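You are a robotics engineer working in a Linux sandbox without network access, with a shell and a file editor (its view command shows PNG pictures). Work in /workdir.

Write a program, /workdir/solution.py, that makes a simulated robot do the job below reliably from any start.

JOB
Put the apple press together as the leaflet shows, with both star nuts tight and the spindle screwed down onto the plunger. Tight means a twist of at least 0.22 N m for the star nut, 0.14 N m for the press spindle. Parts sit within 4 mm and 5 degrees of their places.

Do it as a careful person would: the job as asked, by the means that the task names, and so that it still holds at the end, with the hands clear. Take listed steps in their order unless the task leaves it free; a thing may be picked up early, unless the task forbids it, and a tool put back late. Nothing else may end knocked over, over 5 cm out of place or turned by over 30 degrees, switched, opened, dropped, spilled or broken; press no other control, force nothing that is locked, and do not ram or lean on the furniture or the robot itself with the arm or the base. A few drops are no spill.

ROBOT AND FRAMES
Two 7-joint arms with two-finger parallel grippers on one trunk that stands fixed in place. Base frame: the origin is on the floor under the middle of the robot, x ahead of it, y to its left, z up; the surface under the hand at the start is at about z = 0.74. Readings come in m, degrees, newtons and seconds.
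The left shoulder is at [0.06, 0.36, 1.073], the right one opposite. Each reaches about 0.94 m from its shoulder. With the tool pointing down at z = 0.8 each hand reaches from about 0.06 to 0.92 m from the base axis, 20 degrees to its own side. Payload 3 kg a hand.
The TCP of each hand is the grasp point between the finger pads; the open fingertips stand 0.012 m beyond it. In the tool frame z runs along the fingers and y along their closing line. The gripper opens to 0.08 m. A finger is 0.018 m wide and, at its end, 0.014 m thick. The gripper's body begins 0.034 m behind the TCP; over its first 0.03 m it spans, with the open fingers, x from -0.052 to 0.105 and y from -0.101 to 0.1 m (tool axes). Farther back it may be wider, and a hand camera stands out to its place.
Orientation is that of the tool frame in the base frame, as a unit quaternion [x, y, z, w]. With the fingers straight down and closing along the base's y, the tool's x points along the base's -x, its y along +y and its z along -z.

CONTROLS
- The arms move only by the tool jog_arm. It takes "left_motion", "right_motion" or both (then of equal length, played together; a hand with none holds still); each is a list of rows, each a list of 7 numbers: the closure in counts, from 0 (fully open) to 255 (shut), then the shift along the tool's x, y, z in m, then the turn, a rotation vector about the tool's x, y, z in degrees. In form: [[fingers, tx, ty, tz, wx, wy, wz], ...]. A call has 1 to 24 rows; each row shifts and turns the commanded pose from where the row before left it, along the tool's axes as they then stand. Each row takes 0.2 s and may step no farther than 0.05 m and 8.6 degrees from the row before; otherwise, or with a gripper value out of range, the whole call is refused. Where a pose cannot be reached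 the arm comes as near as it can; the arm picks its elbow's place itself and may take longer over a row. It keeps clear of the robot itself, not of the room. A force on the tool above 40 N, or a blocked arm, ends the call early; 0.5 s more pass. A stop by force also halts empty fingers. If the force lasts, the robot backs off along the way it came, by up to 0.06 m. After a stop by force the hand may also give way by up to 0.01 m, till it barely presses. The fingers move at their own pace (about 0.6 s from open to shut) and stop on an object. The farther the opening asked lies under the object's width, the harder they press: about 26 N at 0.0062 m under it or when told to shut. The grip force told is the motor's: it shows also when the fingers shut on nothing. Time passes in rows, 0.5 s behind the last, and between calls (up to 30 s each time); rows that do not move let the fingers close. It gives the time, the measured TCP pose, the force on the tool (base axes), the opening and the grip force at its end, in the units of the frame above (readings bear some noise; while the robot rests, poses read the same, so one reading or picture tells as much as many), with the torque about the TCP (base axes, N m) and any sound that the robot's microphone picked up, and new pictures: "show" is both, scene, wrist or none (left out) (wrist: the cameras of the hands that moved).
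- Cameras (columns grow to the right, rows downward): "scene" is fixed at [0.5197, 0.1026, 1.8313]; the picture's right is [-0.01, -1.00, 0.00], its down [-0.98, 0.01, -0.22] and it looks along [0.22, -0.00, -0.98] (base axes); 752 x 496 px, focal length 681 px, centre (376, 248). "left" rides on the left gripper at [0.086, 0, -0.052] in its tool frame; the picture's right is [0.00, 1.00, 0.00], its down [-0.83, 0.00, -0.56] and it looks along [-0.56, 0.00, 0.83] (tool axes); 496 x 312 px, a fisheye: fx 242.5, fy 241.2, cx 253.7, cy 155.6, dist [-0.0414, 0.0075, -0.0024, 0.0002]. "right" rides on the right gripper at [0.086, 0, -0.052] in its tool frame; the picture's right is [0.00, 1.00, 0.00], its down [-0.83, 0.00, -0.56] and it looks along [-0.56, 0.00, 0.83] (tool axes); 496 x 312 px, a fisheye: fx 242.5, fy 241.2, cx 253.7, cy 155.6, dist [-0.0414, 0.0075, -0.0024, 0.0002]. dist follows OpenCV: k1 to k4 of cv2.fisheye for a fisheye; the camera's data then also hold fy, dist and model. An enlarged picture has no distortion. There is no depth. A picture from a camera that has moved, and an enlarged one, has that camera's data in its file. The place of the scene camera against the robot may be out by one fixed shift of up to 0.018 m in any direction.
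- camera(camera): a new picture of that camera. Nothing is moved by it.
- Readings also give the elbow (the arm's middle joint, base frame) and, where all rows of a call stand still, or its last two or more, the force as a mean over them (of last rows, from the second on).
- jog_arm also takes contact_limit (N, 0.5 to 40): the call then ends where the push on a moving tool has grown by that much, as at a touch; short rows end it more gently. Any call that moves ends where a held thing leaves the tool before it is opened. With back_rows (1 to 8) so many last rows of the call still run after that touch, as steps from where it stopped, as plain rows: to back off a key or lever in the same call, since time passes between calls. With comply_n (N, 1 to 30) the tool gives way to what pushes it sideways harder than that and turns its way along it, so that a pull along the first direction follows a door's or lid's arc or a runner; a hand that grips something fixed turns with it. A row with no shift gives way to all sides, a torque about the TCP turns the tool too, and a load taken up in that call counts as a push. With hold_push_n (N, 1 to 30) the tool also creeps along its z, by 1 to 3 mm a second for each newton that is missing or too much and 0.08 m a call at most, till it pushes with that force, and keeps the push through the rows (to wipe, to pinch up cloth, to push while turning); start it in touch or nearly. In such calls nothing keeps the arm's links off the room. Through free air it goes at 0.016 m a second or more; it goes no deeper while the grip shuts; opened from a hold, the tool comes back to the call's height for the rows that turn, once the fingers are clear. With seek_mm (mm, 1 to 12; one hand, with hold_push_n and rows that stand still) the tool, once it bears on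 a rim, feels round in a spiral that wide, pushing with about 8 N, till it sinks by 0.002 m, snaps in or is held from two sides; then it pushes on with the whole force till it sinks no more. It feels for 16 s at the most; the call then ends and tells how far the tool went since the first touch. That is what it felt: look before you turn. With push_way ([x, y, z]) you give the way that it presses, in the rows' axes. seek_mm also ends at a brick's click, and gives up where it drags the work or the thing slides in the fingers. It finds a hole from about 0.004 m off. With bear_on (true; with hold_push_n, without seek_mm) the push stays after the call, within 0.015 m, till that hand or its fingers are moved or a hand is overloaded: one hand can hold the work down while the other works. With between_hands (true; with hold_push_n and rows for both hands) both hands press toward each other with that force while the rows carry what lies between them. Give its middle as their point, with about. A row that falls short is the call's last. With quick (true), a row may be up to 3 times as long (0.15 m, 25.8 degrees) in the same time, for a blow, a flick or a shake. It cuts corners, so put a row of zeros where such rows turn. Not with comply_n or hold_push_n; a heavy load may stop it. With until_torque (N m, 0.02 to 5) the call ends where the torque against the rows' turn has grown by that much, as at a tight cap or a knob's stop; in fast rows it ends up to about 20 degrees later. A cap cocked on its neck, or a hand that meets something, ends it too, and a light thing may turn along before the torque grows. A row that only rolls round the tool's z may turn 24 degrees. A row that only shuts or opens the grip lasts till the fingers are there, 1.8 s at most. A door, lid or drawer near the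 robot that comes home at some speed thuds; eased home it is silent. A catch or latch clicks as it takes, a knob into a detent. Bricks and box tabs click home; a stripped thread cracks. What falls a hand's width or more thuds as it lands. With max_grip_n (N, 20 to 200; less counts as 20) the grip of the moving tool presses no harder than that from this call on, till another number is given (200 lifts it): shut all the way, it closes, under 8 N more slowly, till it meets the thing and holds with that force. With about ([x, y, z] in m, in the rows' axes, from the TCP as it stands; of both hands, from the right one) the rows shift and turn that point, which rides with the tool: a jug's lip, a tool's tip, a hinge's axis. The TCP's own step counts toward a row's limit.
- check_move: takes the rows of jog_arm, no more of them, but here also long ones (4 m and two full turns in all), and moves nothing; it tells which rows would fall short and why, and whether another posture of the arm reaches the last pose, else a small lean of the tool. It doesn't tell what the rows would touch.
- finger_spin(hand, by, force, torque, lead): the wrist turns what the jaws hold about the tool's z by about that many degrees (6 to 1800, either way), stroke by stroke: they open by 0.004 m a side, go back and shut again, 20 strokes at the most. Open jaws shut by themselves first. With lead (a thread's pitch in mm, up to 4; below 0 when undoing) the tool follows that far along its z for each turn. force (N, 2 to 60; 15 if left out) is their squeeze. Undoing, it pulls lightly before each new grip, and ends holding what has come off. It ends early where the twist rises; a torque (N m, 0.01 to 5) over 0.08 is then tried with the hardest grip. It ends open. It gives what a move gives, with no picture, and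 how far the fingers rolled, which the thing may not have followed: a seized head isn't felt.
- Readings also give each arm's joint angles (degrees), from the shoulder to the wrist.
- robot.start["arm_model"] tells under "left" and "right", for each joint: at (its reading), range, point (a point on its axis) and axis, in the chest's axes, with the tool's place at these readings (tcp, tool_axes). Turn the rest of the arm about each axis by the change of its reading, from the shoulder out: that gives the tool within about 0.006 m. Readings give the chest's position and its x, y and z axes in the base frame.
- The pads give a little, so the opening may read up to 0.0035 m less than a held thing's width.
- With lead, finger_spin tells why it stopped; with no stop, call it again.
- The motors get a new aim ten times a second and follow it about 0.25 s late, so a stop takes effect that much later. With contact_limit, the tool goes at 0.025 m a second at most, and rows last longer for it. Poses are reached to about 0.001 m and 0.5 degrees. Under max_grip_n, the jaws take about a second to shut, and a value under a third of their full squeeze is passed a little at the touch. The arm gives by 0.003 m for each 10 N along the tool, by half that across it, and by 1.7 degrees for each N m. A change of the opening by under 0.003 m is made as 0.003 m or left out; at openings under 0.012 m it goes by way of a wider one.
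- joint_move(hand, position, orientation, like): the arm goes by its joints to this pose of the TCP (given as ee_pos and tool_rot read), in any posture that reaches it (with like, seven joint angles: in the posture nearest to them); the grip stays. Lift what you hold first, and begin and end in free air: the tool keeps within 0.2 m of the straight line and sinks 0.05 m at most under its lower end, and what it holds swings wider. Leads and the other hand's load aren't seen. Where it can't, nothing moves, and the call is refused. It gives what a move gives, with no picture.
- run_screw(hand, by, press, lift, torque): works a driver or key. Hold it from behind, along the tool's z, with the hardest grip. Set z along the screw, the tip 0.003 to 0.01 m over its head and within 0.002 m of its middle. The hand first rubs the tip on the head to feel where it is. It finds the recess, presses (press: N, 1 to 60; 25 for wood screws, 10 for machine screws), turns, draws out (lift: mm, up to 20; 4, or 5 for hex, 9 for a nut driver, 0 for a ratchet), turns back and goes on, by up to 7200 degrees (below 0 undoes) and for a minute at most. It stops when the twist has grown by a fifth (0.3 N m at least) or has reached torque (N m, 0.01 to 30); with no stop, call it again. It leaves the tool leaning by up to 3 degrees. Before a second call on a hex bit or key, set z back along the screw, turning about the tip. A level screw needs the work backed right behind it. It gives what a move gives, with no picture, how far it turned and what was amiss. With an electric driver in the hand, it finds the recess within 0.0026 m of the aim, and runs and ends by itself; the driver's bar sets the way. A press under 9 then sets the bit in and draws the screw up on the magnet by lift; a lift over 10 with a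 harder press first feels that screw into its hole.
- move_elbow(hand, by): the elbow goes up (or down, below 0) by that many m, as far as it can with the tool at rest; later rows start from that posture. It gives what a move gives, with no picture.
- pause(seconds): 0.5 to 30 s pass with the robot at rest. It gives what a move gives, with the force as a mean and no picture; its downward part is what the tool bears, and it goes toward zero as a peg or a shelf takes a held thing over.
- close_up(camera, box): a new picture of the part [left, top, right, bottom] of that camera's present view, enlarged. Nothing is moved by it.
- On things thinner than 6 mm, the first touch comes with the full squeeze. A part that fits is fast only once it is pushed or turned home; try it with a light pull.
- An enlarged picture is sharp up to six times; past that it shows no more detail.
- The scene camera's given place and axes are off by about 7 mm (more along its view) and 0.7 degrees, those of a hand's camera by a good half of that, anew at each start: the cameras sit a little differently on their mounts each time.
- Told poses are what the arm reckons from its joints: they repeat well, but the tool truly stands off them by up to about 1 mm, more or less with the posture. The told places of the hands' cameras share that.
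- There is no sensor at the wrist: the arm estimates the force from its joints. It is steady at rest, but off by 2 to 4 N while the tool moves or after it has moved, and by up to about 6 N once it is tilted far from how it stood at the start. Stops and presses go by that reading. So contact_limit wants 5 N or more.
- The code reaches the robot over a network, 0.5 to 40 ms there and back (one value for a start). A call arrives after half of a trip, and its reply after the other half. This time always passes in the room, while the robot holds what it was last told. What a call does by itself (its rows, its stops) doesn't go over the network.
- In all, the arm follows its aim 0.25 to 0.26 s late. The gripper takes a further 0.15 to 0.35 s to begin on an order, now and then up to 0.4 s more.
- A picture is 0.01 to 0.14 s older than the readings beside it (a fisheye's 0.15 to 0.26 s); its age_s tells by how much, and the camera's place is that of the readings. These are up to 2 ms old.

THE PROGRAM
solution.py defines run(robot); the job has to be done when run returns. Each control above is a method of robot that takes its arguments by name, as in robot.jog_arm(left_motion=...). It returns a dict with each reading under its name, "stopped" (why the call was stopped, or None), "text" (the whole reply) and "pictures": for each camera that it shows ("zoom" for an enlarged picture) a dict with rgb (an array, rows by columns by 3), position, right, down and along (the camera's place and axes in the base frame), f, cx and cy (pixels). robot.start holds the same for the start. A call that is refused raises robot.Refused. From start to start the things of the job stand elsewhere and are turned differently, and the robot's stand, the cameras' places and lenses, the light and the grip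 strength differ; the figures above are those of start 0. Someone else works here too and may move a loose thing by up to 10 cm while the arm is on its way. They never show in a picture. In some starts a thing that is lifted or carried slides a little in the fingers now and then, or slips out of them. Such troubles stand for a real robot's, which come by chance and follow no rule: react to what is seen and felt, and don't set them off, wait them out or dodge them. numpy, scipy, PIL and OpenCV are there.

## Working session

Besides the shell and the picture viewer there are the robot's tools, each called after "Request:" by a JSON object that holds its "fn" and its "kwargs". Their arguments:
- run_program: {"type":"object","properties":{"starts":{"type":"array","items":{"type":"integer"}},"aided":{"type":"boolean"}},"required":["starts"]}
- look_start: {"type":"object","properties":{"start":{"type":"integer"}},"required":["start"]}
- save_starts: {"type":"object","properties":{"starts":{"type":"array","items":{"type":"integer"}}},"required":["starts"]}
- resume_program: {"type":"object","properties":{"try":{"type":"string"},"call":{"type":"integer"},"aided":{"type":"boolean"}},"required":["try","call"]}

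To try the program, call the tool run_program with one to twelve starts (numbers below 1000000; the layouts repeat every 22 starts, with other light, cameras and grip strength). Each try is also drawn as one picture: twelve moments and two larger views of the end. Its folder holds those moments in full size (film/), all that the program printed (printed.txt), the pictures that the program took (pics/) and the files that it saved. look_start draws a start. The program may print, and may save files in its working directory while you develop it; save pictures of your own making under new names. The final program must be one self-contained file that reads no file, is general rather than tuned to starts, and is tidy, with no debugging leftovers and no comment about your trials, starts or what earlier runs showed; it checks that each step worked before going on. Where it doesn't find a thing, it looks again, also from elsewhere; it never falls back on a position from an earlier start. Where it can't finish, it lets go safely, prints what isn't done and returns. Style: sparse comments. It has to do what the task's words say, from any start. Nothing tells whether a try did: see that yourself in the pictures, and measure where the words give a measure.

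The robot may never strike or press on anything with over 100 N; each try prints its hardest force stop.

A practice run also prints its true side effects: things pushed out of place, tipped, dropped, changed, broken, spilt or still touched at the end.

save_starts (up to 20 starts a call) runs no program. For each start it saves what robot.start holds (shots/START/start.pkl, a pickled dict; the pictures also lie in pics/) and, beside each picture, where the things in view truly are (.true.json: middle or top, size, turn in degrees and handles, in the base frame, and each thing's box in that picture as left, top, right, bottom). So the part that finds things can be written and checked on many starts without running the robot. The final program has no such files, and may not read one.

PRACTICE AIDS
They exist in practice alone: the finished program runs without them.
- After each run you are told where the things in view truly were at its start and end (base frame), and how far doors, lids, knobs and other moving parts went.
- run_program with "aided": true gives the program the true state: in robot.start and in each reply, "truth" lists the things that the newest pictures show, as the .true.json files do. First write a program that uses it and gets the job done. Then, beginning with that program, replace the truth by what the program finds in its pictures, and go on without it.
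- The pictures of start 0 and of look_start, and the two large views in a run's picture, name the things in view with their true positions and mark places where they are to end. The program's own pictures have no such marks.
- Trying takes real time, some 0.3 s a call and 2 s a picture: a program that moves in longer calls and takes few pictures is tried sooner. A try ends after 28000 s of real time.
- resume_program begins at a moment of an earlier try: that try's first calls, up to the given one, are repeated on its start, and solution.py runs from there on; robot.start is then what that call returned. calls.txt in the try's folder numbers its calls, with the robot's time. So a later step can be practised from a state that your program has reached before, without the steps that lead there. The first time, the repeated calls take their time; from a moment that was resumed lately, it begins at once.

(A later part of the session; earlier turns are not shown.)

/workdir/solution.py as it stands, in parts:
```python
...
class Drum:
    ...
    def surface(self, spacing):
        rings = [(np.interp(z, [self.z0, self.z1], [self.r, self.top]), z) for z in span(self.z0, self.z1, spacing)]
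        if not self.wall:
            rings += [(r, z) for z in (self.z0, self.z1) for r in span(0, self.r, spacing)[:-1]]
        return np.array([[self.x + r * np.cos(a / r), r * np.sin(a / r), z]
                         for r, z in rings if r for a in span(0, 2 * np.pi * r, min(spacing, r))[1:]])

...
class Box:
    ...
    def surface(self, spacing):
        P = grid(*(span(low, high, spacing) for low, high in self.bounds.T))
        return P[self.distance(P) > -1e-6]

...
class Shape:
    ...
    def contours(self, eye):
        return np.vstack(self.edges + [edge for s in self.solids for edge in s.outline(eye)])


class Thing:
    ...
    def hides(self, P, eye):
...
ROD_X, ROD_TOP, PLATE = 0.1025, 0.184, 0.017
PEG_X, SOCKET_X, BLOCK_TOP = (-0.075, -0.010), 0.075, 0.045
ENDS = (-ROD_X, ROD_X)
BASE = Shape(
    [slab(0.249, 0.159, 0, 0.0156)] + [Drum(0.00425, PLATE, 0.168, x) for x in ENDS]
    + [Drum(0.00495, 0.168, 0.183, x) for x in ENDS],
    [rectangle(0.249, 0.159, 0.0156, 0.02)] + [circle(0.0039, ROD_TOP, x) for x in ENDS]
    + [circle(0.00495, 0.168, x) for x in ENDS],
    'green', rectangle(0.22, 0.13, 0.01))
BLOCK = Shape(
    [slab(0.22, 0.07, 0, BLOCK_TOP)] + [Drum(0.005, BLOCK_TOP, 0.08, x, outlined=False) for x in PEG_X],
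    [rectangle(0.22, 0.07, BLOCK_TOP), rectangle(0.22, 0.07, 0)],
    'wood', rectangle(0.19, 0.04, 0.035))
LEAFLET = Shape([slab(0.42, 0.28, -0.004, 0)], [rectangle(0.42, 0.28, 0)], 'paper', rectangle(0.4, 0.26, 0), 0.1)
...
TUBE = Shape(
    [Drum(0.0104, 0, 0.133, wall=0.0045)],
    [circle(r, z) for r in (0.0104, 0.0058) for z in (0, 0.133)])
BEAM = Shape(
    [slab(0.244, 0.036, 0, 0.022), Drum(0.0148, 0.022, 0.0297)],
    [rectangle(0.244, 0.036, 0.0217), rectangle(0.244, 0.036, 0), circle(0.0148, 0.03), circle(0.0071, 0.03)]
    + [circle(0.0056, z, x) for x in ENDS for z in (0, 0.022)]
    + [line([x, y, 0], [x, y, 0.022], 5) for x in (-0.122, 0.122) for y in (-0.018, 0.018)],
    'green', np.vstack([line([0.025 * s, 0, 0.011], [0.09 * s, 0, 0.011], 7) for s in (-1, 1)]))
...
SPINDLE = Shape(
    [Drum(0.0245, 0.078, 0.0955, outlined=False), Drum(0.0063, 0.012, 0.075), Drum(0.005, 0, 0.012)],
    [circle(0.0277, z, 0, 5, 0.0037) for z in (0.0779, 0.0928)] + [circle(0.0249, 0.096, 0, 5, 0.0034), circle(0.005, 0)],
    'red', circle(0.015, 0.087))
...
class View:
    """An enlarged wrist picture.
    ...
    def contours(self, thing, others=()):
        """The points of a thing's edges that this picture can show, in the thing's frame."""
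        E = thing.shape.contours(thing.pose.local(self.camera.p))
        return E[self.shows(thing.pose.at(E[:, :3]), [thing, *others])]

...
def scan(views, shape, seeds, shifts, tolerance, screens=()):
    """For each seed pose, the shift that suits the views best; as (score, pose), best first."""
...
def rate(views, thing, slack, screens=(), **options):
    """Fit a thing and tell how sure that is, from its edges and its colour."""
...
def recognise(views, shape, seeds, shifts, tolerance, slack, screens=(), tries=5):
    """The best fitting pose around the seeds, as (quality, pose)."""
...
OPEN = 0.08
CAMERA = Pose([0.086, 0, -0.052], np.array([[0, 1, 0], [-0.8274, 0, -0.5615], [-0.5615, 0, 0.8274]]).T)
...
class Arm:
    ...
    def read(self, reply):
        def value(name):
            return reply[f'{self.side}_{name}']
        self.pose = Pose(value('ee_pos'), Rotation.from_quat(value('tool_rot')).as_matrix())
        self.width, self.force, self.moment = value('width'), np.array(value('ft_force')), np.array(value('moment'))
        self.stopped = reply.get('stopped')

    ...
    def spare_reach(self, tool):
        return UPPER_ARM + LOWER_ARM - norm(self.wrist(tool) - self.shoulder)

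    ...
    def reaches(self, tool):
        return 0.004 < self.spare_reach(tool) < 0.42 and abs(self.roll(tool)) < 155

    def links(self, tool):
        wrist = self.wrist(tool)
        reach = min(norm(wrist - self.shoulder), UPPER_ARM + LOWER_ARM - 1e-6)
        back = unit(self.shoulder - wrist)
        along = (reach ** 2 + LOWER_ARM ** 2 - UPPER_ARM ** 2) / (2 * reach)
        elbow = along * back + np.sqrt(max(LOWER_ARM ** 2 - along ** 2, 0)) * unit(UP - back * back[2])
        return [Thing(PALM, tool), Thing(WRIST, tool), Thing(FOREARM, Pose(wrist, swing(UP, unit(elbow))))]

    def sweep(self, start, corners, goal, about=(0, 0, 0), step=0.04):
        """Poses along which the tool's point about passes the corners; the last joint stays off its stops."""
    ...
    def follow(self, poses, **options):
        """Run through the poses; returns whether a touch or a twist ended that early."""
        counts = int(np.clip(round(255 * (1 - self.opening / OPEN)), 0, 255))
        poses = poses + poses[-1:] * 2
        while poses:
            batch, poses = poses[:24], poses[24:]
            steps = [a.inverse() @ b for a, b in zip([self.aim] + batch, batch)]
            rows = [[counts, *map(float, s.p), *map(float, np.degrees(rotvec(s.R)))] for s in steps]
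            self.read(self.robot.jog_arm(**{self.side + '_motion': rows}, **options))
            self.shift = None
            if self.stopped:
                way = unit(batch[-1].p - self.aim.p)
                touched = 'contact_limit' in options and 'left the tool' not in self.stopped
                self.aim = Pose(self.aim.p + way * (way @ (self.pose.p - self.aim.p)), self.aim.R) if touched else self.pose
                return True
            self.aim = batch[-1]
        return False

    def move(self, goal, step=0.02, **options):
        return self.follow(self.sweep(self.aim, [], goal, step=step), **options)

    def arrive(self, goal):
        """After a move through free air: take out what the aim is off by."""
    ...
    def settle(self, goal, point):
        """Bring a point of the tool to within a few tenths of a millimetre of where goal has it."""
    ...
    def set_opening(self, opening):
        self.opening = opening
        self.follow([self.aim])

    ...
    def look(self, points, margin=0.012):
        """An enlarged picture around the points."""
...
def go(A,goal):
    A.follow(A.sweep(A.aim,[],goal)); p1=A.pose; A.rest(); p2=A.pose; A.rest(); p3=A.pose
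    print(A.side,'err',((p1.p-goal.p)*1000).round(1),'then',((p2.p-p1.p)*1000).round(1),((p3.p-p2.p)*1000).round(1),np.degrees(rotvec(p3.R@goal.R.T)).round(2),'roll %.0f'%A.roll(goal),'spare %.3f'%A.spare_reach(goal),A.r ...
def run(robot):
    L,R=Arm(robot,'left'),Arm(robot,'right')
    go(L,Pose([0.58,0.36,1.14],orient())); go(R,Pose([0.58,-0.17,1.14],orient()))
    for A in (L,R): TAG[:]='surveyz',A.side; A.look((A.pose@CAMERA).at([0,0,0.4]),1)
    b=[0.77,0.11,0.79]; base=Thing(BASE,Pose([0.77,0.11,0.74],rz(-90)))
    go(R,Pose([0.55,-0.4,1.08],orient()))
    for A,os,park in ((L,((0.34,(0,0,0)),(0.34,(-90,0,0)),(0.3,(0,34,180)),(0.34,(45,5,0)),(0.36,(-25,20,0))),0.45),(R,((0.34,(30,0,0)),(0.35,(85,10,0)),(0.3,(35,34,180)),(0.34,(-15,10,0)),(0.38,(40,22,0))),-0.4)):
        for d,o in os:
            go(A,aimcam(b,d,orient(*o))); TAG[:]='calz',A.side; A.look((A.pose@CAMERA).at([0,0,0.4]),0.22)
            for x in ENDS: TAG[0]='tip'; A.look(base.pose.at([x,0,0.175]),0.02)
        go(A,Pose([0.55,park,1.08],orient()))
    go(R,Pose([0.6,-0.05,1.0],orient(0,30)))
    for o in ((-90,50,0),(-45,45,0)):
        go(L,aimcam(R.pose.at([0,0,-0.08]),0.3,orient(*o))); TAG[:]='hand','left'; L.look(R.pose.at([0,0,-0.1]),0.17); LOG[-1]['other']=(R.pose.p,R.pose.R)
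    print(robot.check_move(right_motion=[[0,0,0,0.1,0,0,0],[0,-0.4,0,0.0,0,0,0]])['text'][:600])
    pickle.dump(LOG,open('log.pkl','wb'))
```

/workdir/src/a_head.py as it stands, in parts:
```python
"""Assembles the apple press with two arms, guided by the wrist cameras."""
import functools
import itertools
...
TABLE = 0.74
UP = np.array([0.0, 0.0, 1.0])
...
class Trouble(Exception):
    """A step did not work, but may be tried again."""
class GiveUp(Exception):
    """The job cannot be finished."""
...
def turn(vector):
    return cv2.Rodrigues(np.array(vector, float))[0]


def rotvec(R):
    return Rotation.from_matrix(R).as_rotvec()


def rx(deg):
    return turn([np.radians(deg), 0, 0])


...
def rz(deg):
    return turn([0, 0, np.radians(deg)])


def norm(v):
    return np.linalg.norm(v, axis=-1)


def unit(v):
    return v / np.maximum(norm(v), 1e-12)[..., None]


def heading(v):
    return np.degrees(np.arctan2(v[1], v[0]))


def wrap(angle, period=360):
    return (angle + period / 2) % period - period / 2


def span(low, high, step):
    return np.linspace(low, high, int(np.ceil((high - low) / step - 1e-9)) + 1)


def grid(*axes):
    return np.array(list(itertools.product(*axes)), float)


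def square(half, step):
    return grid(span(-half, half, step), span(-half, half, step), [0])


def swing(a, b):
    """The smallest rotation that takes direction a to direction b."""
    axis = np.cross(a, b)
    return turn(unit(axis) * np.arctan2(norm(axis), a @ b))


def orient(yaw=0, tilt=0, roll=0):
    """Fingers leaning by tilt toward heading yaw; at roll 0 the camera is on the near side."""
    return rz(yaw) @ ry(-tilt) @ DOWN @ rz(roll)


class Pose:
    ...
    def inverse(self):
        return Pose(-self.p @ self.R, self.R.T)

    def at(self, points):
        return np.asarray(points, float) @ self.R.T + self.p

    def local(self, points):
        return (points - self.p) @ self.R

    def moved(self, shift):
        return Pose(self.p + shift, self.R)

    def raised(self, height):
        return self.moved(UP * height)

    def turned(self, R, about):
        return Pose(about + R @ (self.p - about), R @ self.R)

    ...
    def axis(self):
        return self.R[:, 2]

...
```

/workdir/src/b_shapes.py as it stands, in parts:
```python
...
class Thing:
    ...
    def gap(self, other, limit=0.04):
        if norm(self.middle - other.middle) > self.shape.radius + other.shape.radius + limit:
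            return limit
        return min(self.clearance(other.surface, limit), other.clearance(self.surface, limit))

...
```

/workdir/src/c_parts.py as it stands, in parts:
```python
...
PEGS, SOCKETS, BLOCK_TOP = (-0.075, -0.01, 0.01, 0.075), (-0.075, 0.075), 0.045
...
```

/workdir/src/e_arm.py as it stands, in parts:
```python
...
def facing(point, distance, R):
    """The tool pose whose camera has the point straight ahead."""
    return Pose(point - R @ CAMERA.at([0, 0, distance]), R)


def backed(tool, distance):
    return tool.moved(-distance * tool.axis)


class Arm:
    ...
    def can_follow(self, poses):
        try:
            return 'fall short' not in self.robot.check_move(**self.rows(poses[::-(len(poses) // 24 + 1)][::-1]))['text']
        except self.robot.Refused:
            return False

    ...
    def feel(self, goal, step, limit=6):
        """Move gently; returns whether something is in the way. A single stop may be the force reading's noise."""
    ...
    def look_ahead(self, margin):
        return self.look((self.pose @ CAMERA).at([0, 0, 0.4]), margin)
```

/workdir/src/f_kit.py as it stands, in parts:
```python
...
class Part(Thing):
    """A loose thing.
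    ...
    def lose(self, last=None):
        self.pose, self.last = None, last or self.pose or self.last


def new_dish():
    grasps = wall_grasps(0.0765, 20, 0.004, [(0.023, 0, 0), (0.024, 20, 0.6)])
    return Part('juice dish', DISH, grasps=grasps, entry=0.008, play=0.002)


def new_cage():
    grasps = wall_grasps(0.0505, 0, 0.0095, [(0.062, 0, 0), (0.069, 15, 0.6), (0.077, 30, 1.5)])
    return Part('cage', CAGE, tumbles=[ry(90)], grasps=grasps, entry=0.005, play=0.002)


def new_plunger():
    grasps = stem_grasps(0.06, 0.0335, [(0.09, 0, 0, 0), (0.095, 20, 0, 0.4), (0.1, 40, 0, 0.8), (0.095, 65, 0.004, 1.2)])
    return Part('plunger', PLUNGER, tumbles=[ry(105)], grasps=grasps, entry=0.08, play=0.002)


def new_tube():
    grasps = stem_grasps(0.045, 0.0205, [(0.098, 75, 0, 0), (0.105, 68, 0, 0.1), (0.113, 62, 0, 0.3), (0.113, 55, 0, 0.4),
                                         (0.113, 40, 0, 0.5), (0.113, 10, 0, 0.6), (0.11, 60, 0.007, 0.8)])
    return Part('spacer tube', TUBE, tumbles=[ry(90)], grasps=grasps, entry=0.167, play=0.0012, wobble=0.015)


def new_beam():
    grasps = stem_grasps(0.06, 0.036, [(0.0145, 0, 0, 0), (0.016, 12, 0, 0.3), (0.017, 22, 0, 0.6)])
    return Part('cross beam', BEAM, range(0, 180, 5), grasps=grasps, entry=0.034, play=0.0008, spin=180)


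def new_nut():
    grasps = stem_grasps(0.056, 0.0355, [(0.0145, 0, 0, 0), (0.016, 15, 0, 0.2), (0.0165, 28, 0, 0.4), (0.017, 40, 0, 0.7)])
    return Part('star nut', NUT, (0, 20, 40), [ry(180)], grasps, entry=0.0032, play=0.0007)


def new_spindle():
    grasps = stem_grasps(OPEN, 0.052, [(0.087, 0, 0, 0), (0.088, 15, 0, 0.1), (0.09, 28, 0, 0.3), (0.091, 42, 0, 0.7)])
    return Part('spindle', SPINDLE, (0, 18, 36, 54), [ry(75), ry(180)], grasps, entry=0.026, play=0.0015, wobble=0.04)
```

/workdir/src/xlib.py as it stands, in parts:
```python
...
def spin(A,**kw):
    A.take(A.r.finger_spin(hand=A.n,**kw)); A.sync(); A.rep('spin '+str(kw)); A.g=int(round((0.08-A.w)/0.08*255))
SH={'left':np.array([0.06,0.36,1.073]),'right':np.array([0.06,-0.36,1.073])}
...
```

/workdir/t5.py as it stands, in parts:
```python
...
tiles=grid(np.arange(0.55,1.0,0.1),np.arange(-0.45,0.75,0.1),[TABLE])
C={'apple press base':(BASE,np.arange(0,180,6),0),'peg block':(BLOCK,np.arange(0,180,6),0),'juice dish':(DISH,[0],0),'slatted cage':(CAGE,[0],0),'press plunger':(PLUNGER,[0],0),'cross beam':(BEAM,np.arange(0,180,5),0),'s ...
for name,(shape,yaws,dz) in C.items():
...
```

```bash
cd /workdir && cat > src/g_plan.py <<'E'


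# ---------------------------------------------------------------- planning

STANDOFF, HOVER = 0.06, 0.028
Plan = collections.namedtuple('Plan', 'cost part arm grasp pick place')


def cheapest(options):
    return sorted(options, key=lambda option: option[0])


def spare(body, things):
    return min([body.gap(thing) for thing in things], default=0.04)


def height(body):
    return body.surface[:, 2].min() - TABLE


def room(arm, tool, width, things, table=True):
    """How much the hand and arm have to spare at a tool pose."""
    least = np.inf
    for link, margin in zip(arm.links(tool, width), (0.001, 0.005, 0.005, 0.008, 0.012)):
        least = min(least, spare(link, things) - margin, height(link) - margin if table else np.inf)
        if least < -0.01:
            break
    return least


def access(arm, grasp, tools, rise, things):
    """Of the tools, the best one that the open hand can back out of and the shut one rise from; as (cost, tool)."""
    best = np.inf, None
    for strain, tool in cheapest((arm.strain(t), t) for t in tools if arm.reaches(t)):
        if strain + 0.02 >= best[0]:
            break
        stops = [(backed(tool, d), grasp.opening) for d in span(0, STANDOFF, 0.02)]
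        stops += [(tool.raised(h), grasp.width) for h in span(0, rise, 0.025)[1:]]
        cost = strain if room(arm, tool, grasp.opening, []) > 0 else np.inf
        for pose, width in stops:
            if cost >= best[0]:
                break
            least = room(arm, pose, width, things, table=False) if arm.reaches(pose) else -1
            cost = max(cost, strain + 40 * max(0.012 - least, 0)) if least > 0 else np.inf
        best = min(best, (cost, tool), key=lambda option: option[0])
    return best


def lift(part, pose, things):
    """How far a part has to rise to be free."""
    return next((h for h in span(0.03, 0.24, 0.01) if spare(Thing(part.shape, pose.raised(h)), things) > 0.006), 0.24)


def holds(part, pose, things, rise=None):
    """A function that gives, for an arm and a grasp, the best access to the part at that pose."""
    rise = lift(part, pose, things) if rise is None else rise

    @functools.cache
    def best(arm, grasp):
        return access(arm, grasp, [pose @ spin @ grasp.pose for spin in part.spins], rise, things)
    return best


def transfers(part, arms, source, target):
    """The plans by which one hand takes a part from source to target, which come from holds."""
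    plans = []
    for grasp, arm in itertools.product(sorted(part.grasps, key=lambda g: g.cost), arms):
        bound = min([plan.cost for plan in plans], default=np.inf) + 0.2
        if grasp.cost < bound and grasp.cost + source(arm, grasp)[0] < bound and target(arm, grasp)[1]:
            (first, pick), (second, place) = source(arm, grasp), target(arm, grasp)
            plans.append(Plan(grasp.cost + first + second, part, arm, grasp, pick, place))
    return cheapest(plans)


def ways(a, b, lanes, loaded):
    """Corners between two points; a load is rather carried low, an empty hand above all that is loose."""
    found = [[]] if norm((a - b)[:2]) < 0.05 else []
    for z in span(min(a[2], b[2]) if loaded else TABLE + 0.24, TABLE + 0.42, 0.03):
        over = [b[0], b[1], max(z, b[2])]
        up = [a[0], a[1], max(z, a[2])]
        found += [[up, over], [up, np.add(over, [-0.06, 0, 0])], [np.add(up, [-0.06, 0, 0]), over]]
        for x in lanes:
            near, far = [x, a[1], up[2]], [x, b[1], z]
            found += [[up, far, [x, b[1], over[2]], over], [up, near, far, [x, b[1], over[2]], over]]
        if loaded:
            found.append([[a[0], a[1], max(up[2], over[2])], over])

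    def cost(corners):
        P = np.array([a, *corners, b])
        legs = np.diff(P, axis=0)
        return norm(legs).sum() + loaded * 8 * norm(legs[:, :2]) @ ((P[1:, 2] + P[:-1, 2]) / 2 - TABLE)
    distinct = {np.round(corners, 3).tobytes(): corners for corners in found}.values()
    return sorted(distinct, key=cost)


def route(arm, goal, things, lanes):
    """Tool poses that lead clear of everything to the goal, or None."""
    part = arm.load
    about = arm.grip.at(part.shape.middle) if part else np.zeros(3)
    width = max(arm.width, arm.opening)
    other = arm.other.links(arm.other.pose, arm.other.width)

    def free(tool):
        least = min(room(arm, tool, width, things), room(arm, tool, width, other, table=False) - 0.012)
        if part:
            for sag, margin in ((0, 0.005), (0.018, 0)):
                body = Thing(part.shape, (tool @ arm.grip).raised(-sag))
                least = min(least, spare(body, things + other) - margin, height(body) - margin)
        return least

    ends = [(tool.p, free(tool) - 0.001) for tool in (arm.aim, goal)]
    for wanted, growth in ((0.011, 0.15), (0.002, 0.03)):
        for corners in ways(arm.aim.at(about), goal.at(about), lanes, bool(part)):
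            poses = arm.sweep(arm.aim, corners, goal, about, 0.025)
            if (all(arm.spare_reach(tool) > 0.002 for tool in poses)
                    and all(free(tool) >= min(wanted, *(least + growth * norm(tool.p - p) for p, least in ends))
                            for tool in poses[len(poses) // 2::5] + poses)):
                poses = arm.sweep(arm.aim, corners, goal, about, 0.025 if part else 0.04)
                if arm.can_follow(poses):
                    return poses
    return None


def vantages(arm, subject, things, keep_clear):
    """Tool poses from which the free hand's camera sees a thing, and from another side than the other hand's."""
    rival = unit(subject.middle - (arm.other.pose @ CAMERA).p)
    toward = heading(subject.middle - arm.shoulder)
    found = []
    for yaw, tilt, distance in grid(span(-60, 60, 20), (12, 28, 42), (0.2, 0.26, 0.33)):
        tool = facing(subject.middle, distance, orient(toward + yaw, tilt))
        if not arm.reaches(tool) or room(arm, tool, OPEN, things) < 0.018 or room(arm, tool, OPEN, keep_clear) < 0.02:
            continue
        eye = (tool @ CAMERA).p
        P = subject.pose.at(subject.shape.contours(subject.pose.local(eye))[::3, :3])
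        hidden = np.any([thing.hides(P, eye) for thing in [subject, *things, *keep_clear[:5]]], 0).mean()
        alike = (rival @ unit(subject.middle - eye)) ** 2
        found.append((0.5 * arm.strain(tool) + 3 * hidden + alike + 3 * distance, tool))
    return [tool for _, tool in cheapest(found)]
E
cat > src/h_bench.py <<'E'


# ---------------------------------------------------------------- the bench: what is where, and getting about

LIKELY, SURE = 0.36, 0.55
CLOSE_REACHES = (14, 9, 5, 3, 2)
TILES = grid(span(0.55, 1.05, 0.1), span(-0.5, 0.8, 0.1), [TABLE])
# Where the two hands stand to see the whole table: first from the front, then from other sides.
STATIONS = [
    (Pose([0.58, 0.36, 1.14], orient()), Pose([0.58, -0.17, 1.14], orient())),
    (Pose([0.7, 0.5, 1.1], orient(-75)), Pose([0.7, -0.32, 1.1], orient(75))),
    (Pose([0.56, 0.55, 1.12], orient(20)), Pose([0.56, 0.03, 1.12], orient())),
    (Pose([0.6, 0.15, 1.12], orient()), Pose([0.58, -0.42, 1.12], orient(-10)))]
# Distance and tool attitude of the views of the base from which each camera's mounting is found.
CALIBRATION = {
    'left': [(0.34, 0, 0, 0), (0.34, -90, 0, 0), (0.3, 0, 34, 180), (0.34, 45, 5, 0), (0.36, -25, 20, 0)],
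    'right': [(0.34, 30, 0, 0), (0.35, 85, 10, 0), (0.3, 35, 34, 180), (0.34, -15, 10, 0), (0.38, 40, 22, 0)]}


class Bench:
    def __init__(self, robot):
        self.robot = robot
        self.arms = left, right = Arm(robot, 'left'), Arm(robot, 'right')
        left.other, right.other = right, left
        self.base = Part('base', BASE, range(0, 180, 6))
        self.block = Part('peg block', BLOCK, range(0, 180, 6))
        self.leaflet = Thing(LEAFLET)
        self.dish, self.cage, self.plunger = new_dish(), new_cage(), new_plunger()
        self.beam, self.spindle = new_beam(), new_spindle()
        self.tubes, self.nuts = [new_tube(), new_tube()], [new_nut(), new_nut()]
        self.parts = [self.beam, self.dish, self.cage, self.spindle, self.plunger, *self.nuts, *self.tubes]
        self.area = None

    def things(self, *but):
        return [t for t in (self.base, self.block, self.leaflet, *self.parts) if t.pose and t not in but]

    # Getting about.

    def travel(self, arm, goal, opening=None):
        arm.opening = arm.opening if opening is None else opening
        if norm(arm.aim.p - goal.p) < 0.001 and norm(rotvec(arm.aim.R.T @ goal.R)) < 0.01:
            return
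        lanes = [self.base.pose.p[0] - d for d in (0.125, 0.175)] if self.base.pose else []
        poses = route(arm, goal, self.things(arm.load), lanes)
        if not poses and not arm.other.load and norm(arm.other.aim.p - self.parking(arm.other).p) > 0.01:
            self.park(arm.other)
            poses = route(arm, goal, self.things(arm.load), lanes)
        if not poses:
            raise Trouble(f'no free way for the {arm.side} hand')
        if arm.follow(poses):
            raise Trouble(f'the {arm.side} hand was stopped on its way')
        arm.arrive(goal)

    def parking(self, arm):
        return Pose([0.5, 0.46 * arm.sign, 1.1], orient())

    def park(self, arm):
        self.travel(arm, self.parking(arm), OPEN)

    def take_stations(self, station):
        for arm, goal in sorted(zip(self.arms, station), key=lambda pair: pair[0].sign * (pair[0].aim.p - pair[1].p)[1]):
            self.travel(arm, goal, OPEN)
        return [arm.look_ahead(1) for arm in self.arms]

    def watch(self, arm, subject, stops):
        """Bring the free hand's camera to bear on a thing, clear of the other hand at its coming stops."""
        busy = [link for tool in [arm.other.pose, *stops] for link in arm.other.links(tool, OPEN)]
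        for tool in vantages(arm, subject, self.things(subject), busy)[:5]:
            if arm.can_follow(arm.sweep(arm.aim, [], tool)):
                return self.travel(arm, tool, OPEN)
        raise Trouble(f'no place to see the {subject.name} from')

    # Seeing.

    def calibrate(self):
        """Find the base, and from several views of it how each camera sits on its hand."""
        slack = [0.01, 0.01, 0.001, 0.002, 0.002, 0.05]
        seeds = [Pose(tile, rz(yaw)) for tile in TILES for yaw in self.base.yaws[0]]
        for station in STATIONS:
            wide = self.take_stations(station)
            found = [Thing(BASE, pose) for view in wide for _, pose in scan([view], BASE, seeds, square(0.05, 0.005), 0.005)[:3]]
            rated = []
            for base in found:
                for view in wide:
                    view.shift[:] = 0
                rated.append((rate(wide, base, slack, drift=0.006, reaches=(10, 6, 3, 2)), base.pose))
            quality, pose = max(rated, key=lambda item: item[0], default=(0, None))
            if quality < LIKELY:
                continue
            views = []
            for arm in self.arms:
                self.park(arm.other)
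                for distance, *attitude in CALIBRATION[arm.side]:
                    self.travel(arm, facing(pose.at([0, 0, 0.05]), distance, orient(*attitude)))
                    views.append(arm.look_ahead(0.22))
            base = Thing(BASE, pose)
            if fit(views, base, slack, drift=0.006, reaches=(20, 14, 10, 6, 3)) > 0.45:
                fit(views, base, slack, drift=0.0004, reaches=(8, 7, 6, 4, 3, 2), mounts=True)
                self.base.pose = base.pose
                return
        raise GiveUp('the base was not found')

    def find_leaflet(self, views):
        seeds = [Pose(tile + UP * 0.133, rz(yaw - 90) @ rx(60)) for tile in TILES + [0.1, 0, 0] for yaw in span(-40, 40, 5)]
        quality, pose = recognise(views, LEAFLET, seeds, square(0.05, 0.008), 0.01, [0.01, 0.01, 0.003, 0.02, 0.02, 0.05])
        self.leaflet.pose = pose if quality > SURE else None

    def searches(self, part):
        """Seed poses, and shifts about them, at which a lost part may be; the likelier ones first."""
        def lying(places, k):
            return [Pose(place, rz(yaw)) @ part.rests[k] for place in places for yaw in part.yaws[k]], square(0.05, 0.004)

        holes = {TUBE: (PEGS, BLOCK_TOP), SPINDLE: (SOCKETS, 0.004)}.get(part.shape)
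        if holes and self.block.pose:
            yield ([self.block.pose @ Pose([x, 0, holes[1]], rz(yaw)) for x in holes[0] for yaw in part.yaws[0]],
                   square(0.008, 0.002))
        if part.last:
            yield [part.last], square(0.012, 0.003)
            near = grid([-0.1, 0, 0.1], [-0.1, 0, 0.1], [TABLE]) + part.last.at(part.shape.middle) * [1, 1, 0]
            for k in range(len(part.rests)):
                yield lying(near, k)
        for k in range(len(part.rests)):
            yield lying(TILES, k)

    def find(self, part, views):
        others = self.things(part)
        best = LIKELY, None
        for seeds, shifts in self.searches(part):
            tried = 0
            for _, pose in scan(views, part.shape, seeds, shifts, 0.003, others):
                trial = Thing(part.shape, pose)
                if any(norm(trial.middle - place) < 0.012 for place in part.refuted) or overlaps(trial, others):
                    continue
                quality = rate(views, trial, part.slack, others)
                if quality > best[0] and not overlaps(trial, others):
                    best = quality, trial.pose
                tried += 1
                if tried == 6:
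                    break
            if best[0] > SURE or best[1] and part.shape in (TUBE, SPINDLE) and trial_in_block(best[1], self.block):
                break
        part.pose = best[1]

    def refresh(self, views, parts):
        """Refit the parts that the views show; those that are not there any more are lost."""
        for part in parts:
            others = self.things(part)
            if part.pose and sum(len(view.contours(part, others)) for view in views) > 30:
                trial = Thing(part.shape, part.pose)
                if rate(views, trial, part.slack, others) > LIKELY:
                    part.pose = trial.pose
                else:
                    part.lose()

    def survey(self, needed):
        """Look the table over and find what has moved; from other places too, while a needed part is missing."""
        loose = [self.block] + [part for part in self.parts if not part.seat]
        for station in STATIONS:
            views = self.take_stations(station)
            for arm in self.arms:
                views += [arm.look((arm.pose @ CAMERA).at([side, 0, 0.5]), 0.2) for side in (-0.12, 0.12)]
            if not self.leaflet.pose:
                self.find_leaflet(views[:2])
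            self.refresh(views, loose)
            for part in loose:
                if not part.pose:
                    self.find(part, views)
            if any(part.pose for part in needed):
                corners = np.vstack([t.surface[:, :2] for t in self.things(self.leaflet)])
                self.area = self.area or (corners.min(0), corners.max(0))
                return
        raise Trouble(f'the {needed[0].name} was not found')

    def measure(self, arm, views, marks=()):
        """Find how the part sits in the hand; returns how far it has slid since it was last seen."""
        part = arm.load
        before = arm.pose @ arm.grip
        others = self.things(part)
        screens = [t for t in others if t not in marks]
        options = dict(marks=marks, drift=0.0008 * bool(marks), reaches=CLOSE_REACHES)
        slack = [0.002] * 3 + [0.03] * 3
        trial = Thing(part.shape, before)
        best = fit(views, trial, slack, screens=screens, **options), trial.pose
        if best[0] < SURE:
            seeds = [before.turned(turn(np.radians(a) * arm.pose.R[:, 1]), arm.pose.p) for a in span(-42, 42, 6)]
            shifts = grid(span(-0.033, 0.033, 0.003), [0], span(-0.033, 0.033, 0.003)) @ arm.pose.R.T
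            for _, pose in scan(views, part.shape, seeds, shifts, 0.002, others)[:5]:
                trial = Thing(part.shape, pose)
                quality = fit(views, trial, slack, screens=screens, **options)
                best = max(best, (quality - 0.03, trial.pose), key=lambda item: item[0])
        if best[0] < 0.25:
            raise Trouble(f'the {part.name} cannot be made out in the hand')
        part.pose, arm.grip = best[1], arm.pose.inverse() @ best[1]
        return norm(part.surface - before.at(part.shape.surface)).mean()


def overlaps(body, things):
    return any(body.gap(t) < -0.004 or norm(body.middle - t.middle) < 0.012 * (t.shape is body.shape)
               for t in things if t.shape is not BLOCK or body.shape not in (TUBE, SPINDLE))


def trial_in_block(pose, block):
    return block.pose and (abs(block.pose.local(pose.p)[:2]) < [0.1, 0.02]).all()
E
cat > src/i_job.py <<'E'


# ---------------------------------------------------------------- the job

ATTEMPTS = 8
# Where a part is tried when it does not go in, in units of its play.
OFFSETS = [(0, 0), (0, 0)] + [(r * np.cos(a), r * np.sin(a)) for r in (1, 2) for a in np.radians([0, 180, 60, 240, 120, 300])]


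def offset(part, seat):
    """How far a part is beside and above a seat, and how far it leans."""
    pose = max((part.pose @ end for end in part.ends), key=lambda p: p.axis[2])
    return norm((pose.p - seat.p)[:2]), pose.p[2] - seat.p[2], pose.lean


def squared(part, pose, seat):
    """The seat, turned about its axis as little as the part allows from the given pose."""
    R = swing(pose.axis, seat.axis) @ pose.R
    if part.shape is BEAM:
        R = turn(seat.axis * np.radians(wrap(seat.yaw - heading(R[:, 0]), 180))) @ R
    return Pose(seat.p, R)


class Job(Bench):
    def assemble(self):
        base = self.base
        steps = [('dish on the base', self.install, [self.dish], base, [0, 0, PLATE]),
                 ('cage in the dish', self.install, [self.cage], self.dish, [0, 0, 0.004]),
                 ('plunger in the cage', self.install, [self.plunger], self.cage, [0, 0, 0.005])]
        steps += [('spacer tube on its rod', self.install, self.tubes, base, [x, 0, PLATE]) for x in ENDS]
        steps += [('cross beam on the tubes', self.install, [self.beam], base, [0, 0, 0.15])]
        steps += [('star nut tight', self.fasten, self.nuts, base, [x, 0, 0.181], 0.009, 1.5, 0.35) for x in ENDS]
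        steps += [('spindle screwed down', self.fasten, [self.spindle], self.beam, [0, 0, 0.004], 0.012, 2, 0.3)]
        self.undone = [step[0] for step in steps]
        self.persist(self.calibrate)
        for name, action, *details in steps:
            self.persist(action, *details)
            self.undone.remove(name)

    def persist(self, action, *details):
        for _ in range(ATTEMPTS):
            try:
                return action(*details)
            except Trouble as trouble:
                print('trouble:', trouble)
                self.recover()
        raise GiveUp('too many attempts failed')

    # Choosing.

    def workable(self, plans):
        for plan in plans[:6]:
            arm = plan.arm
            if arm.can_follow(arm.sweep(arm.aim, [], plan.pick)) and arm.can_follow(arm.sweep(arm.aim, [], plan.place)):
                return plan
        return None

    def spots(self, part, near, rests):
        """Free resting poses on the part of the table where the kit was laid out, nearest first."""
        low, high = self.area
        places = grid(span(low[0], high[0], 0.04), span(low[1], high[1], 0.04), [TABLE])
        for place in sorted(places, key=lambda p: norm(p - near)):
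            for k in rests:
                for yaw in range(0, 360, 30) if k or part.shape is BEAM else [0]:
                    body = Thing(part.shape, Pose(place, rz(yaw)) @ part.rests[k])
                    if (body.surface[:, :2] > low).all() and spare(body, self.things(part)) > 0.025:
                        yield body.pose

    def choose(self, parts, seat):
        """A plan to the seat or, failing that, to a place on the table from which there is one; and its goal."""
        options = []
        for part in parts:
            for end in part.ends:
                if (part.pose @ end).axis[2] > -0.5 or len(part.ends) == 1:
                    others = self.things(part)
                    options.append((part, part.pose @ end, holds(part, part.pose @ end, others),
                                    holds(part, seat, others, part.entry + HOVER)))
        plans = [(plan.cost, plan, pose) for part, pose, source, target in options
                 for plan in transfers(part, self.arms, source, target)]
        for _, plan, pose in cheapest(plans)[:6]:
            if self.workable([plan]):
                plan.part.pose = pose
                return plan, seat
        for part, pose, source, target in options:
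            midway = (pose.p + seat.p) / 2 - [0.1, 0, 0]
            for spot in itertools.islice(self.spots(part, midway, range(len(part.rests))), 0, 300):
                between = holds(part, spot, self.things(part))
                plans = transfers(part, self.arms, source, between)
                plan = plans and transfers(part, self.arms, between, target) and self.workable(plans)
                if plan:
                    part.pose = pose
                    return plan, spot
        raise Trouble(f'no way to bring the {parts[0].name} to its place')

    # Handling.

    def spot_check(self, arm, part, margin):
        """See from the hand whether a part is where it was; returns how far it is off."""
        before = part.middle
        view = arm.look(part.surface, margin)
        others = self.things(part)
        trial = Thing(part.shape, part.pose)
        if rate([view], trial, part.slack, others, reaches=CLOSE_REACHES) < 0.3:
            part.lose()
            raise Trouble(f'the {part.name} is not where it was')
        part.pose = trial.pose
        return norm(part.middle - before)

    def come_to(self, arm, part, grasp, tool):
        """Bring the open fingers about a part."""
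        grip = tool.inverse() @ part.pose
        self.travel(arm, backed(tool, STANDOFF), grasp.opening)
        for step, limit, leeway in ((0.008, 8, 0.012), (0.002, 6, 0.006)):
            if self.spot_check(arm, part, 0.04) > leeway:
                raise Trouble(f'the {part.name} has moved')
            goal = tool.moved(part.pose.at(grip.inverse().p) - tool.p)
            if step > 0.005:
                arm.move(backed(goal, STANDOFF))
            if norm(goal.p - arm.aim.p) > 0.001 and arm.feel(goal, step, limit):
                raise Trouble(f'the fingers met something at the {part.name}')

    def pick(self, plan):
        arm, part, grasp = plan.arm, plan.part, plan.grasp
        if norm(arm.other.pose.p - plan.pick.p) < 0.4:
            self.park(arm.other)
        self.come_to(arm, part, grasp, plan.pick)
        arm.set_opening(0)
        if abs(arm.width - grasp.width) > min(0.005, 0.6 * grasp.width):
            raise Trouble(f'the {part.name} was not gripped')
        rise = lift(part, part.pose, self.things(part))
        on_table = height(part) < 0.003
        arm.load, arm.grasp, arm.grip = part, grasp, arm.pose.inverse() @ part.pose
        if arm.move(arm.aim.raised(rise), 0.008):
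            raise Trouble(f'the {part.name} does not come free')
        if self.measure(arm, [arm.look(part.surface)]) > 0.01 and on_table:
            raise Trouble(f'the {part.name} has slid in the fingers')

    def lower(self, arm, goal, start):
        """Lower the load from start above the goal till it bears on something."""
        for stop, step in ((start - 0.012, 0.002), (0.008, 0.005), (-0.004, 0.002)):
            if -0.004 <= stop < arm.aim.p[2] - goal.p[2] and arm.feel(goal.raised(stop), step):
                break

    def release(self, arm):
        arm.load = None
        arm.set_opening(arm.grasp.opening)
        if arm.move(backed(arm.aim, STANDOFF), 0.01):
            raise Trouble('the open hand is caught')

    def put_down(self, arm, tool):
        self.travel(arm, tool.raised(0.03))
        self.lower(arm, tool, 0.03)
        self.release(arm)

    def views_of(self, part, arms):
        views = [arm.look(part.surface) for arm in arms]
        if part.shape in (TUBE, BEAM):
            mouths = [[x, 0, 0] for x in ENDS] if part.shape is BEAM else [[0, 0, 0]]
            views += [arms[-1].look(part.pose.at(mouth), 0.05) for mouth in mouths]
        return views

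    def insert(self, arm, seat, support, tool):
        """Line the held part up with its seat, lower it in and let go."""
        part = arm.load

        def lined_up():
            return squared(part, tool @ arm.grip, seat) @ arm.grip.inverse()

        hover = part.entry + HOVER
        self.travel(arm, lined_up().raised(hover))
        self.watch(arm.other, part, [tool.raised(h) for h in span(0, hover, 0.04)] + [backed(tool, STANDOFF)])
        for x, y in OFFSETS:
            self.measure(arm, self.views_of(part, (arm, arm.other)), [support])
            goal = lined_up().moved(part.play * np.array([x, y, 0]))
            if not access(arm, arm.grasp, [goal], hover, self.things(part))[1]:
                raise Trouble(f'the {part.name} sits too far askew in the hand')
            arm.settle(goal.raised(part.entry + 0.005), arm.grip.p)
            self.lower(arm, goal, part.entry + 0.005)
            if offset(part, seat)[1] < 0.0016:
                break
            arm.move(goal.raised(hover), 0.006)
        else:
            raise Trouble(f'the {part.name} does not go in')
        self.release(arm)
        self.inspect(part, seat, support, self.views_of(part, (arm, arm.other)))

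    def inspect(self, part, seat, support, views):
        trial = Thing(part.shape, squared(part, part.pose, seat))
        quality = fit(views, trial, [0.002] * 3 + [0.02] * 3, [support], self.things(part, support), CLOSE_REACHES, 0.0008)
        if quality < 0.25:
            part.lose()
            raise Trouble(f'the {part.name} is not to be seen in its place')
        part.pose = trial.pose
        beside, above, lean = offset(part, seat)
        if beside > 0.0032 or abs(above) > 0.0025 or lean > 4.5:
            raise Trouble(f'the {part.name} does not sit right')
        part.pose = Pose([*trial.pose.p[:2], seat.p[2]], swing(trial.pose.axis, seat.axis) @ trial.pose.R)
        part.seat = seat

    def install(self, parts, support, place):
        seat = support.pose @ Pose(place)
        loose = [part for part in parts if not part.seat]
        for _ in range(4):
            self.survey(loose)
            plan, goal = self.choose([part for part in loose if part.pose], seat)
            self.pick(plan)
            if goal is seat:
                self.insert(plan.arm, seat, support, plan.place)
                return plan.part
            self.put_down(plan.arm, plan.place)
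        raise Trouble(f'the {parts[0].name} has not reached its place')

    def fasten(self, parts, support, place, travel, pitch, torque):
        """Set a threaded part in its place, unless it is there already, and screw it tight."""
        start = support.pose @ Pose(place)
        started = [part for part in parts if part.seat and norm((part.seat.p - start.p)[:2]) < 0.01]
        part = started[0] if started else self.install(parts, support, place)
        grasp = part.grasps[0]
        source = holds(part, part.pose, self.things(part), 0)
        (_, tool), arm = min(((source(arm, grasp), arm) for arm in self.arms), key=lambda item: item[0][0])
        if not tool:
            raise GiveUp(f'neither hand can turn the {part.name}')
        self.park(arm.other)
        self.come_to(arm, part, grasp, tool)
        for _ in range(8):
            arm.read(self.robot.finger_spin(hand=arm.side, by=720, force=20, torque=torque, lead=pitch))
            arm.aim, arm.shift, arm.opening = arm.pose, None, grasp.opening
            stopped = arm.stopped
            view = self.follow_thread(arm, part, support, start)
            centre = part.pose.at(grasp.pose.p) - view.shift
            arm.move(Pose(centre, swing(arm.aim.axis, -UP) @ arm.aim.R), 0.005)
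            if stopped and part.pose.p[2] < start.p[2] - travel + 0.0015 and self.wrench(arm, grasp, torque):
                arm.move(backed(arm.aim, STANDOFF), 0.01)
                return
        raise Trouble(f'the {part.name} does not come tight')

    def follow_thread(self, arm, part, support, start):
        """See how far down its thread a part has come."""
        view = arm.look(part.surface, 0.04)
        screens = self.things(part, support)
        seeds = [Pose(start.p, rz(yaw)) for yaw in range(0, 72, 6)]
        rated = [(0.0, None)]
        for _, pose in scan([view], part.shape, seeds, grid([0], [0], span(-0.015, 0.004, 0.001)), 0.001, self.things(part))[:3]:
            trial = Thing(part.shape, pose)
            slack = [0.0005, 0.0005, 0.003, 0.01, 0.01, 0.1]
            rated.append((fit([view], trial, slack, [support], screens, CLOSE_REACHES, 0.0008), trial.pose))
        quality, pose = max(rated, key=lambda item: item[0])
        if quality < 0.25:
            part.seat = None
            part.lose()
            raise Trouble(f'the {part.name} has come off')
        part.pose = Pose([*start.p[:2], pose.p[2]], rz(pose.yaw))
        return view

    def wrench(self, arm, grasp, torque):
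        """Twist on with the hardest grip; returns whether the part held against that."""
        arm.set_opening(0)
        held = arm.follow([arm.aim @ Pose(R=rz(angle)) for angle in span(0, 21, 1)[1:]], until_torque=torque)
        arm.set_opening(grasp.opening)
        arm.aim = arm.pose
        return held

    # Getting out of trouble.

    def set_aside(self, arm):
        """Put the held part on a free spot, however it sits in the hand."""
        part = arm.load
        others = self.things(part)
        try:
            self.measure(arm, [arm.look(part.surface)])
        except Trouble as trouble:
            print('trouble:', trouble)
        for spot in itertools.islice(self.spots(part, part.middle, range(len(part.rests))), 200):
            poses = [spot @ spin for spin in part.spins]
            if part.rests[0].axis @ spot.axis > 0.9:
                poses = [squared(part, part.pose, spot)] + poses
            tool = access(arm, arm.grasp, [pose @ arm.grip.inverse() for pose in poses], 0.03, others)[1]
            if tool:
                return self.put_down(arm, tool)
        raise Trouble(f'no place to put the {part.name}')

    def let_go(self, arm):
        """Lower the load where it is till it bears, and open."""
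        part = arm.load
        arm.feel(arm.aim.raised(-height(part) - 0.005), 0.004)
        self.release(arm)
        part.lose()

    def recover(self):
        """Empty the hands and draw them back."""
        for arm in self.arms:
            for remedy in (self.set_aside, self.let_go):
                try:
                    if arm.load:
                        remedy(arm)
                except Trouble as trouble:
                    print('trouble:', trouble)
        for arm in self.arms:
            if not arm.load and room(arm, arm.pose, OPEN, self.things()) < 0.02 or arm.pose.p[2] < TABLE + 0.12:
                if arm.opening < 0.02:
                    arm.set_opening(min(arm.width + 0.024, OPEN))
                arm.feel(backed(arm.aim, STANDOFF), 0.005, 10)


def run(robot):
    job = Job(robot)
    try:
        job.assemble()
    except GiveUp as reason:
        print(f'stopped, as {reason}; not done: ' + ', '.join(job.undone))
    for arm in job.arms:
        try:
            job.park(arm)
        except Trouble as trouble:
            print('trouble:', trouble)
E
sed -i 's/^import functools/import collections\nimport functools/' src/a_head.py
cat > src/zdev.py <<'E'


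# ======================= development hooks (not part of the final program)
import pickle, time, sys, traceback
np.set_printoptions(precision=1, suppress=True, linewidth=200)
LOG, TAG, T0, ROBOT, JOB = [], [''], time.time(), [None], [None]
NAMES = {'juice dish': 'juice dish', 'cage': 'slatted cage', 'plunger': 'press plunger', 'spacer tube': 'spacer tube', 'cross beam': 'cross beam', 'star nut': 'star nut', 'spindle': 'press spindle', 'peg block': 'peg block', 'base': 'apple press base'}
OUT = open('dev.txt', 'w')
def say(*a):
    print('%4.0f' % (time.time() - T0), *a, file=OUT, flush=True)
def mm(v): return ','.join('%.1f' % (x * 1000) for x in np.atleast_1d(v))
def desc(t):
    lean = np.degrees(np.arccos(-t.axis[2]))
    return f'({mm(t.p)}) lean{lean:.0f}@{heading(t.axis):.0f} camdir{t.yaw:.0f}'
TRUTH = [[]]
class Spy:
    def __init__(s, robot): s.r = robot; s.start = robot.start; s.Refused = robot.Refused; s.n = 0; s.t = 0
    def __getattr__(s, name):
        f = getattr(s.r, name)
        def g(**k):
            r = f(**k); s.n += 1; s.last = r; s.t = r.get('time', s.t)
            if r.get('truth'): TRUTH[0] = r['truth']
            if name == 'check_move' and 'fall short' in r['text']: say('   check_move:', r['text'][:200].replace('\n', ' '))
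            if name == 'finger_spin' or r.get('stopped') and 'contact_limit' not in k and 'until_torque' not in k or 'heard' in r['text']:
                say('   call', s.n, name, [l for l in r['text'].split('\n') if l.startswith(('stop', 'fingers r', 'heard')) or 'heard' in l])
            return r
        return g
def true_of(part):
    c = [t for t in TRUTH[0] if t['name'] == NAMES.get(getattr(part, 'name', ''))]
    if not c or not part.pose: return ''
    t = min(c, key=lambda t: norm(np.array(t['centre']) - part.middle))
    return f" | true-est {mm(np.array(t['centre']) - part.middle)} tilt {t['tilt']}"
def pose_of(t): return t.pose and (t.pose.p, t.pose.R)
_V = View.__init__
def _init(self, picture, tool, width, mount, shift, screens=()):
    _V(self, picture, tool, width, mount, shift, screens)
    job = JOB[0]; self.n = len(LOG)
    LOG.append(dict(tag=TAG[0], pic=picture, p=tool.p, R=tool.R, w=width, hand='left' if mount is job.arms[0].mount else 'right', mount=mount, call=ROBOT[0].n,
                    other=[(s.pose.p, s.pose.R) for s in screens[:1]], arms=[(a.pose.p, a.pose.R, a.width) for a in job.arms], truth=TRUTH[0],
                    things=[(getattr(t, 'name', 'leaflet'), pose_of(t)) for t in (job.base, job.block, job.leaflet, *job.parts)]))
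View.__init__ = _init
QUAL = []
_fit = fit
def fit(views, thing, *a, **k):
    q = _fit(views, thing, *a, **k); QUAL.append(q); return q
def hook(cls, name, after=None, before=None):
    f = getattr(cls, name)
    def g(self, *a, **k):
        old = TAG[0]; TAG[0] = name; t = time.time(); n0 = len(QUAL); v0 = len(LOG)
        if before: before(self, *a, **k)
        try:
            r = f(self, *a, **k)
        except (Trouble, GiveUp) as e:
            if not getattr(e, 'said', 0): say(f'!! {name}: {e}', 'q', np.round(QUAL[n0:][-6:], 2).tolist(), f'call {ROBOT[0].n} view {len(LOG) - 1}'); e.said = 1
            raise
        finally:
            TAG[0] = old
        if after:
            s = after(self, r, *a, **k)
            if s is not None: say(name, s, 'q' + ','.join('%.2f' % q for q in QUAL[n0:][-7:]) if QUAL[n0:] and name not in ('survey', 'calibrate') else '', f'[{time.time() - t:.0f}s c{ROBOT[0].n} v{len(LOG) - 1}]')
        return r
    setattr(cls, name, g)
def state(p): return f'{p.name} ({mm(p.pose.p)}) lean{p.pose.lean:.1f}' + true_of(p) if p.pose else p.name + ' None'
hook(Bench, 'calibrate', lambda s, r: f'{mm(s.base.pose.p)} yaw {s.base.pose.yaw:.2f} q{QUAL[-1]:.2f} L {mm(s.arms[0].mount)} R {mm(s.arms[1].mount)}')
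hook(Bench, 'find', lambda s, r, p, v: state(p))
hook(Bench, 'find_leaflet', lambda s, r, v: s.leaflet.pose and mm(s.leaflet.pose.p))
hook(Bench, 'refresh', lambda s, r, v, ps: ' '.join(p.name[-4:] + ('' if p.pose else '-LOST') for p in ps))
hook(Bench, 'survey', lambda s, r, n: '')
hook(Bench, 'watch', lambda s, r, arm, *a: arm.side + desc(arm.pose))
hook(Bench, 'measure', lambda s, r, arm, views, *a: state(arm.load) + f' slid {mm(r)} shifts ' + ' '.join(mm(v.shift) for v in views[:2]))
hook(Job, 'choose', lambda s, r, *a: f'{r[0].part.name} {r[0].arm.side} grasp{r[0].part.grasps.index(r[0].grasp)} cost {r[0].cost:.2f} pick{desc(r[0].pick)} place{desc(r[0].place)}' + (' RELAY' if r[1] is not a[1] else ''))
hook(Job, 'spot_check', lambda s, r, arm, p, m: state(p) + f' off {mm(r)}')
hook(Job, 'come_to'); hook(Job, 'insert'); hook(Job, 'install'); hook(Job, 'fasten'); hook(Job, 'recover', lambda s, r: ''); hook(Bench, 'travel')
hook(Job, 'set_aside', lambda s, r, arm: desc(arm.pose)); hook(Job, 'let_go', lambda s, r, arm: desc(arm.pose))
hook(Job, 'pick', lambda s, r, plan: f'w {mm(plan.arm.width)}')
hook(Job, 'lower', lambda s, r, arm, goal, start: f'at {mm(arm.pose.p - goal.p)} stopped {bool(arm.stopped)} F {ROBOT[0].last.get(arm.side + "_ft_force")}')
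hook(Job, 'inspect', lambda s, r, p, seat, *a: state(p) + f' off {mm(p.pose.p - seat.p)}')
hook(Job, 'follow_thread', lambda s, r, arm, p, *a: state(p) + f' tool {mm(arm.pose.p)} shift {mm(r.shift)}')
hook(Job, 'wrench', lambda s, r, arm, *a: f'{r} {WR[0]}')
WR = ['']
_follow = Arm.follow
def follow(self, poses, **o):
    y = self.pose.yaw; r = _follow(self, poses, **o)
    if 'until_torque' in o: WR[0] = f'turned {wrap(y - self.pose.yaw):.1f} Mz {self.moment[2]:.2f} w {mm(self.width)} ff {ROBOT[0].last[self.side + "_finger_force"]}'
    return r
Arm.follow = follow
_B = Bench.__init__
def _binit(self, robot): JOB[0] = self; _B(self, robot)
Bench.__init__ = _binit
_run = run
def run(robot):
    ROBOT[0] = Spy(robot)
    try:
        _run(ROBOT[0])
    except Exception:
        say(traceback.format_exc()); print(traceback.format_exc()[-700:])
    finally:
        say('END undone', getattr(JOB[0], 'undone', '?'), 'calls', ROBOT[0].n, 'views', len(LOG), 'robot time', ROBOT[0].t)
        for l in LOG: l['pic'] = {**l['pic'], 'rgb': cv2.imencode('.jpg', l['pic']['rgb'], [cv2.IMWRITE_JPEG_QUALITY, 97])[1]}
        pickle.dump(LOG, open('log.pkl', 'wb'))
E
cat > build.sh <<'E'
#!/bin/bash
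cd /workdir
if [ "$1" = final ]; then cat src/[a-i]_*.py > solution.py; else cat src/[a-i]_*.py src/zdev.py $@ > solution.py; fi
python3 -c "compile(open('solution.py').read(),'solution.py','exec')"
E
chmod +x build.sh; ./build.sh; wc -l src/[a-i]_*.py; df -h /workdir | tail -1; du -sh runs
```

```text
  120 src/a_head.py
  142 src/b_shapes.py
   78 src/c_parts.py
  199 src/d_vision.py
  188 src/e_arm.py
   84 src/f_kit.py
  138 src/g_plan.py
  203 src/h_bench.py
  315 src/i_job.py
 1467 total
/dev/vda        252G  2.5G   79G   4% /
948M	runs
```

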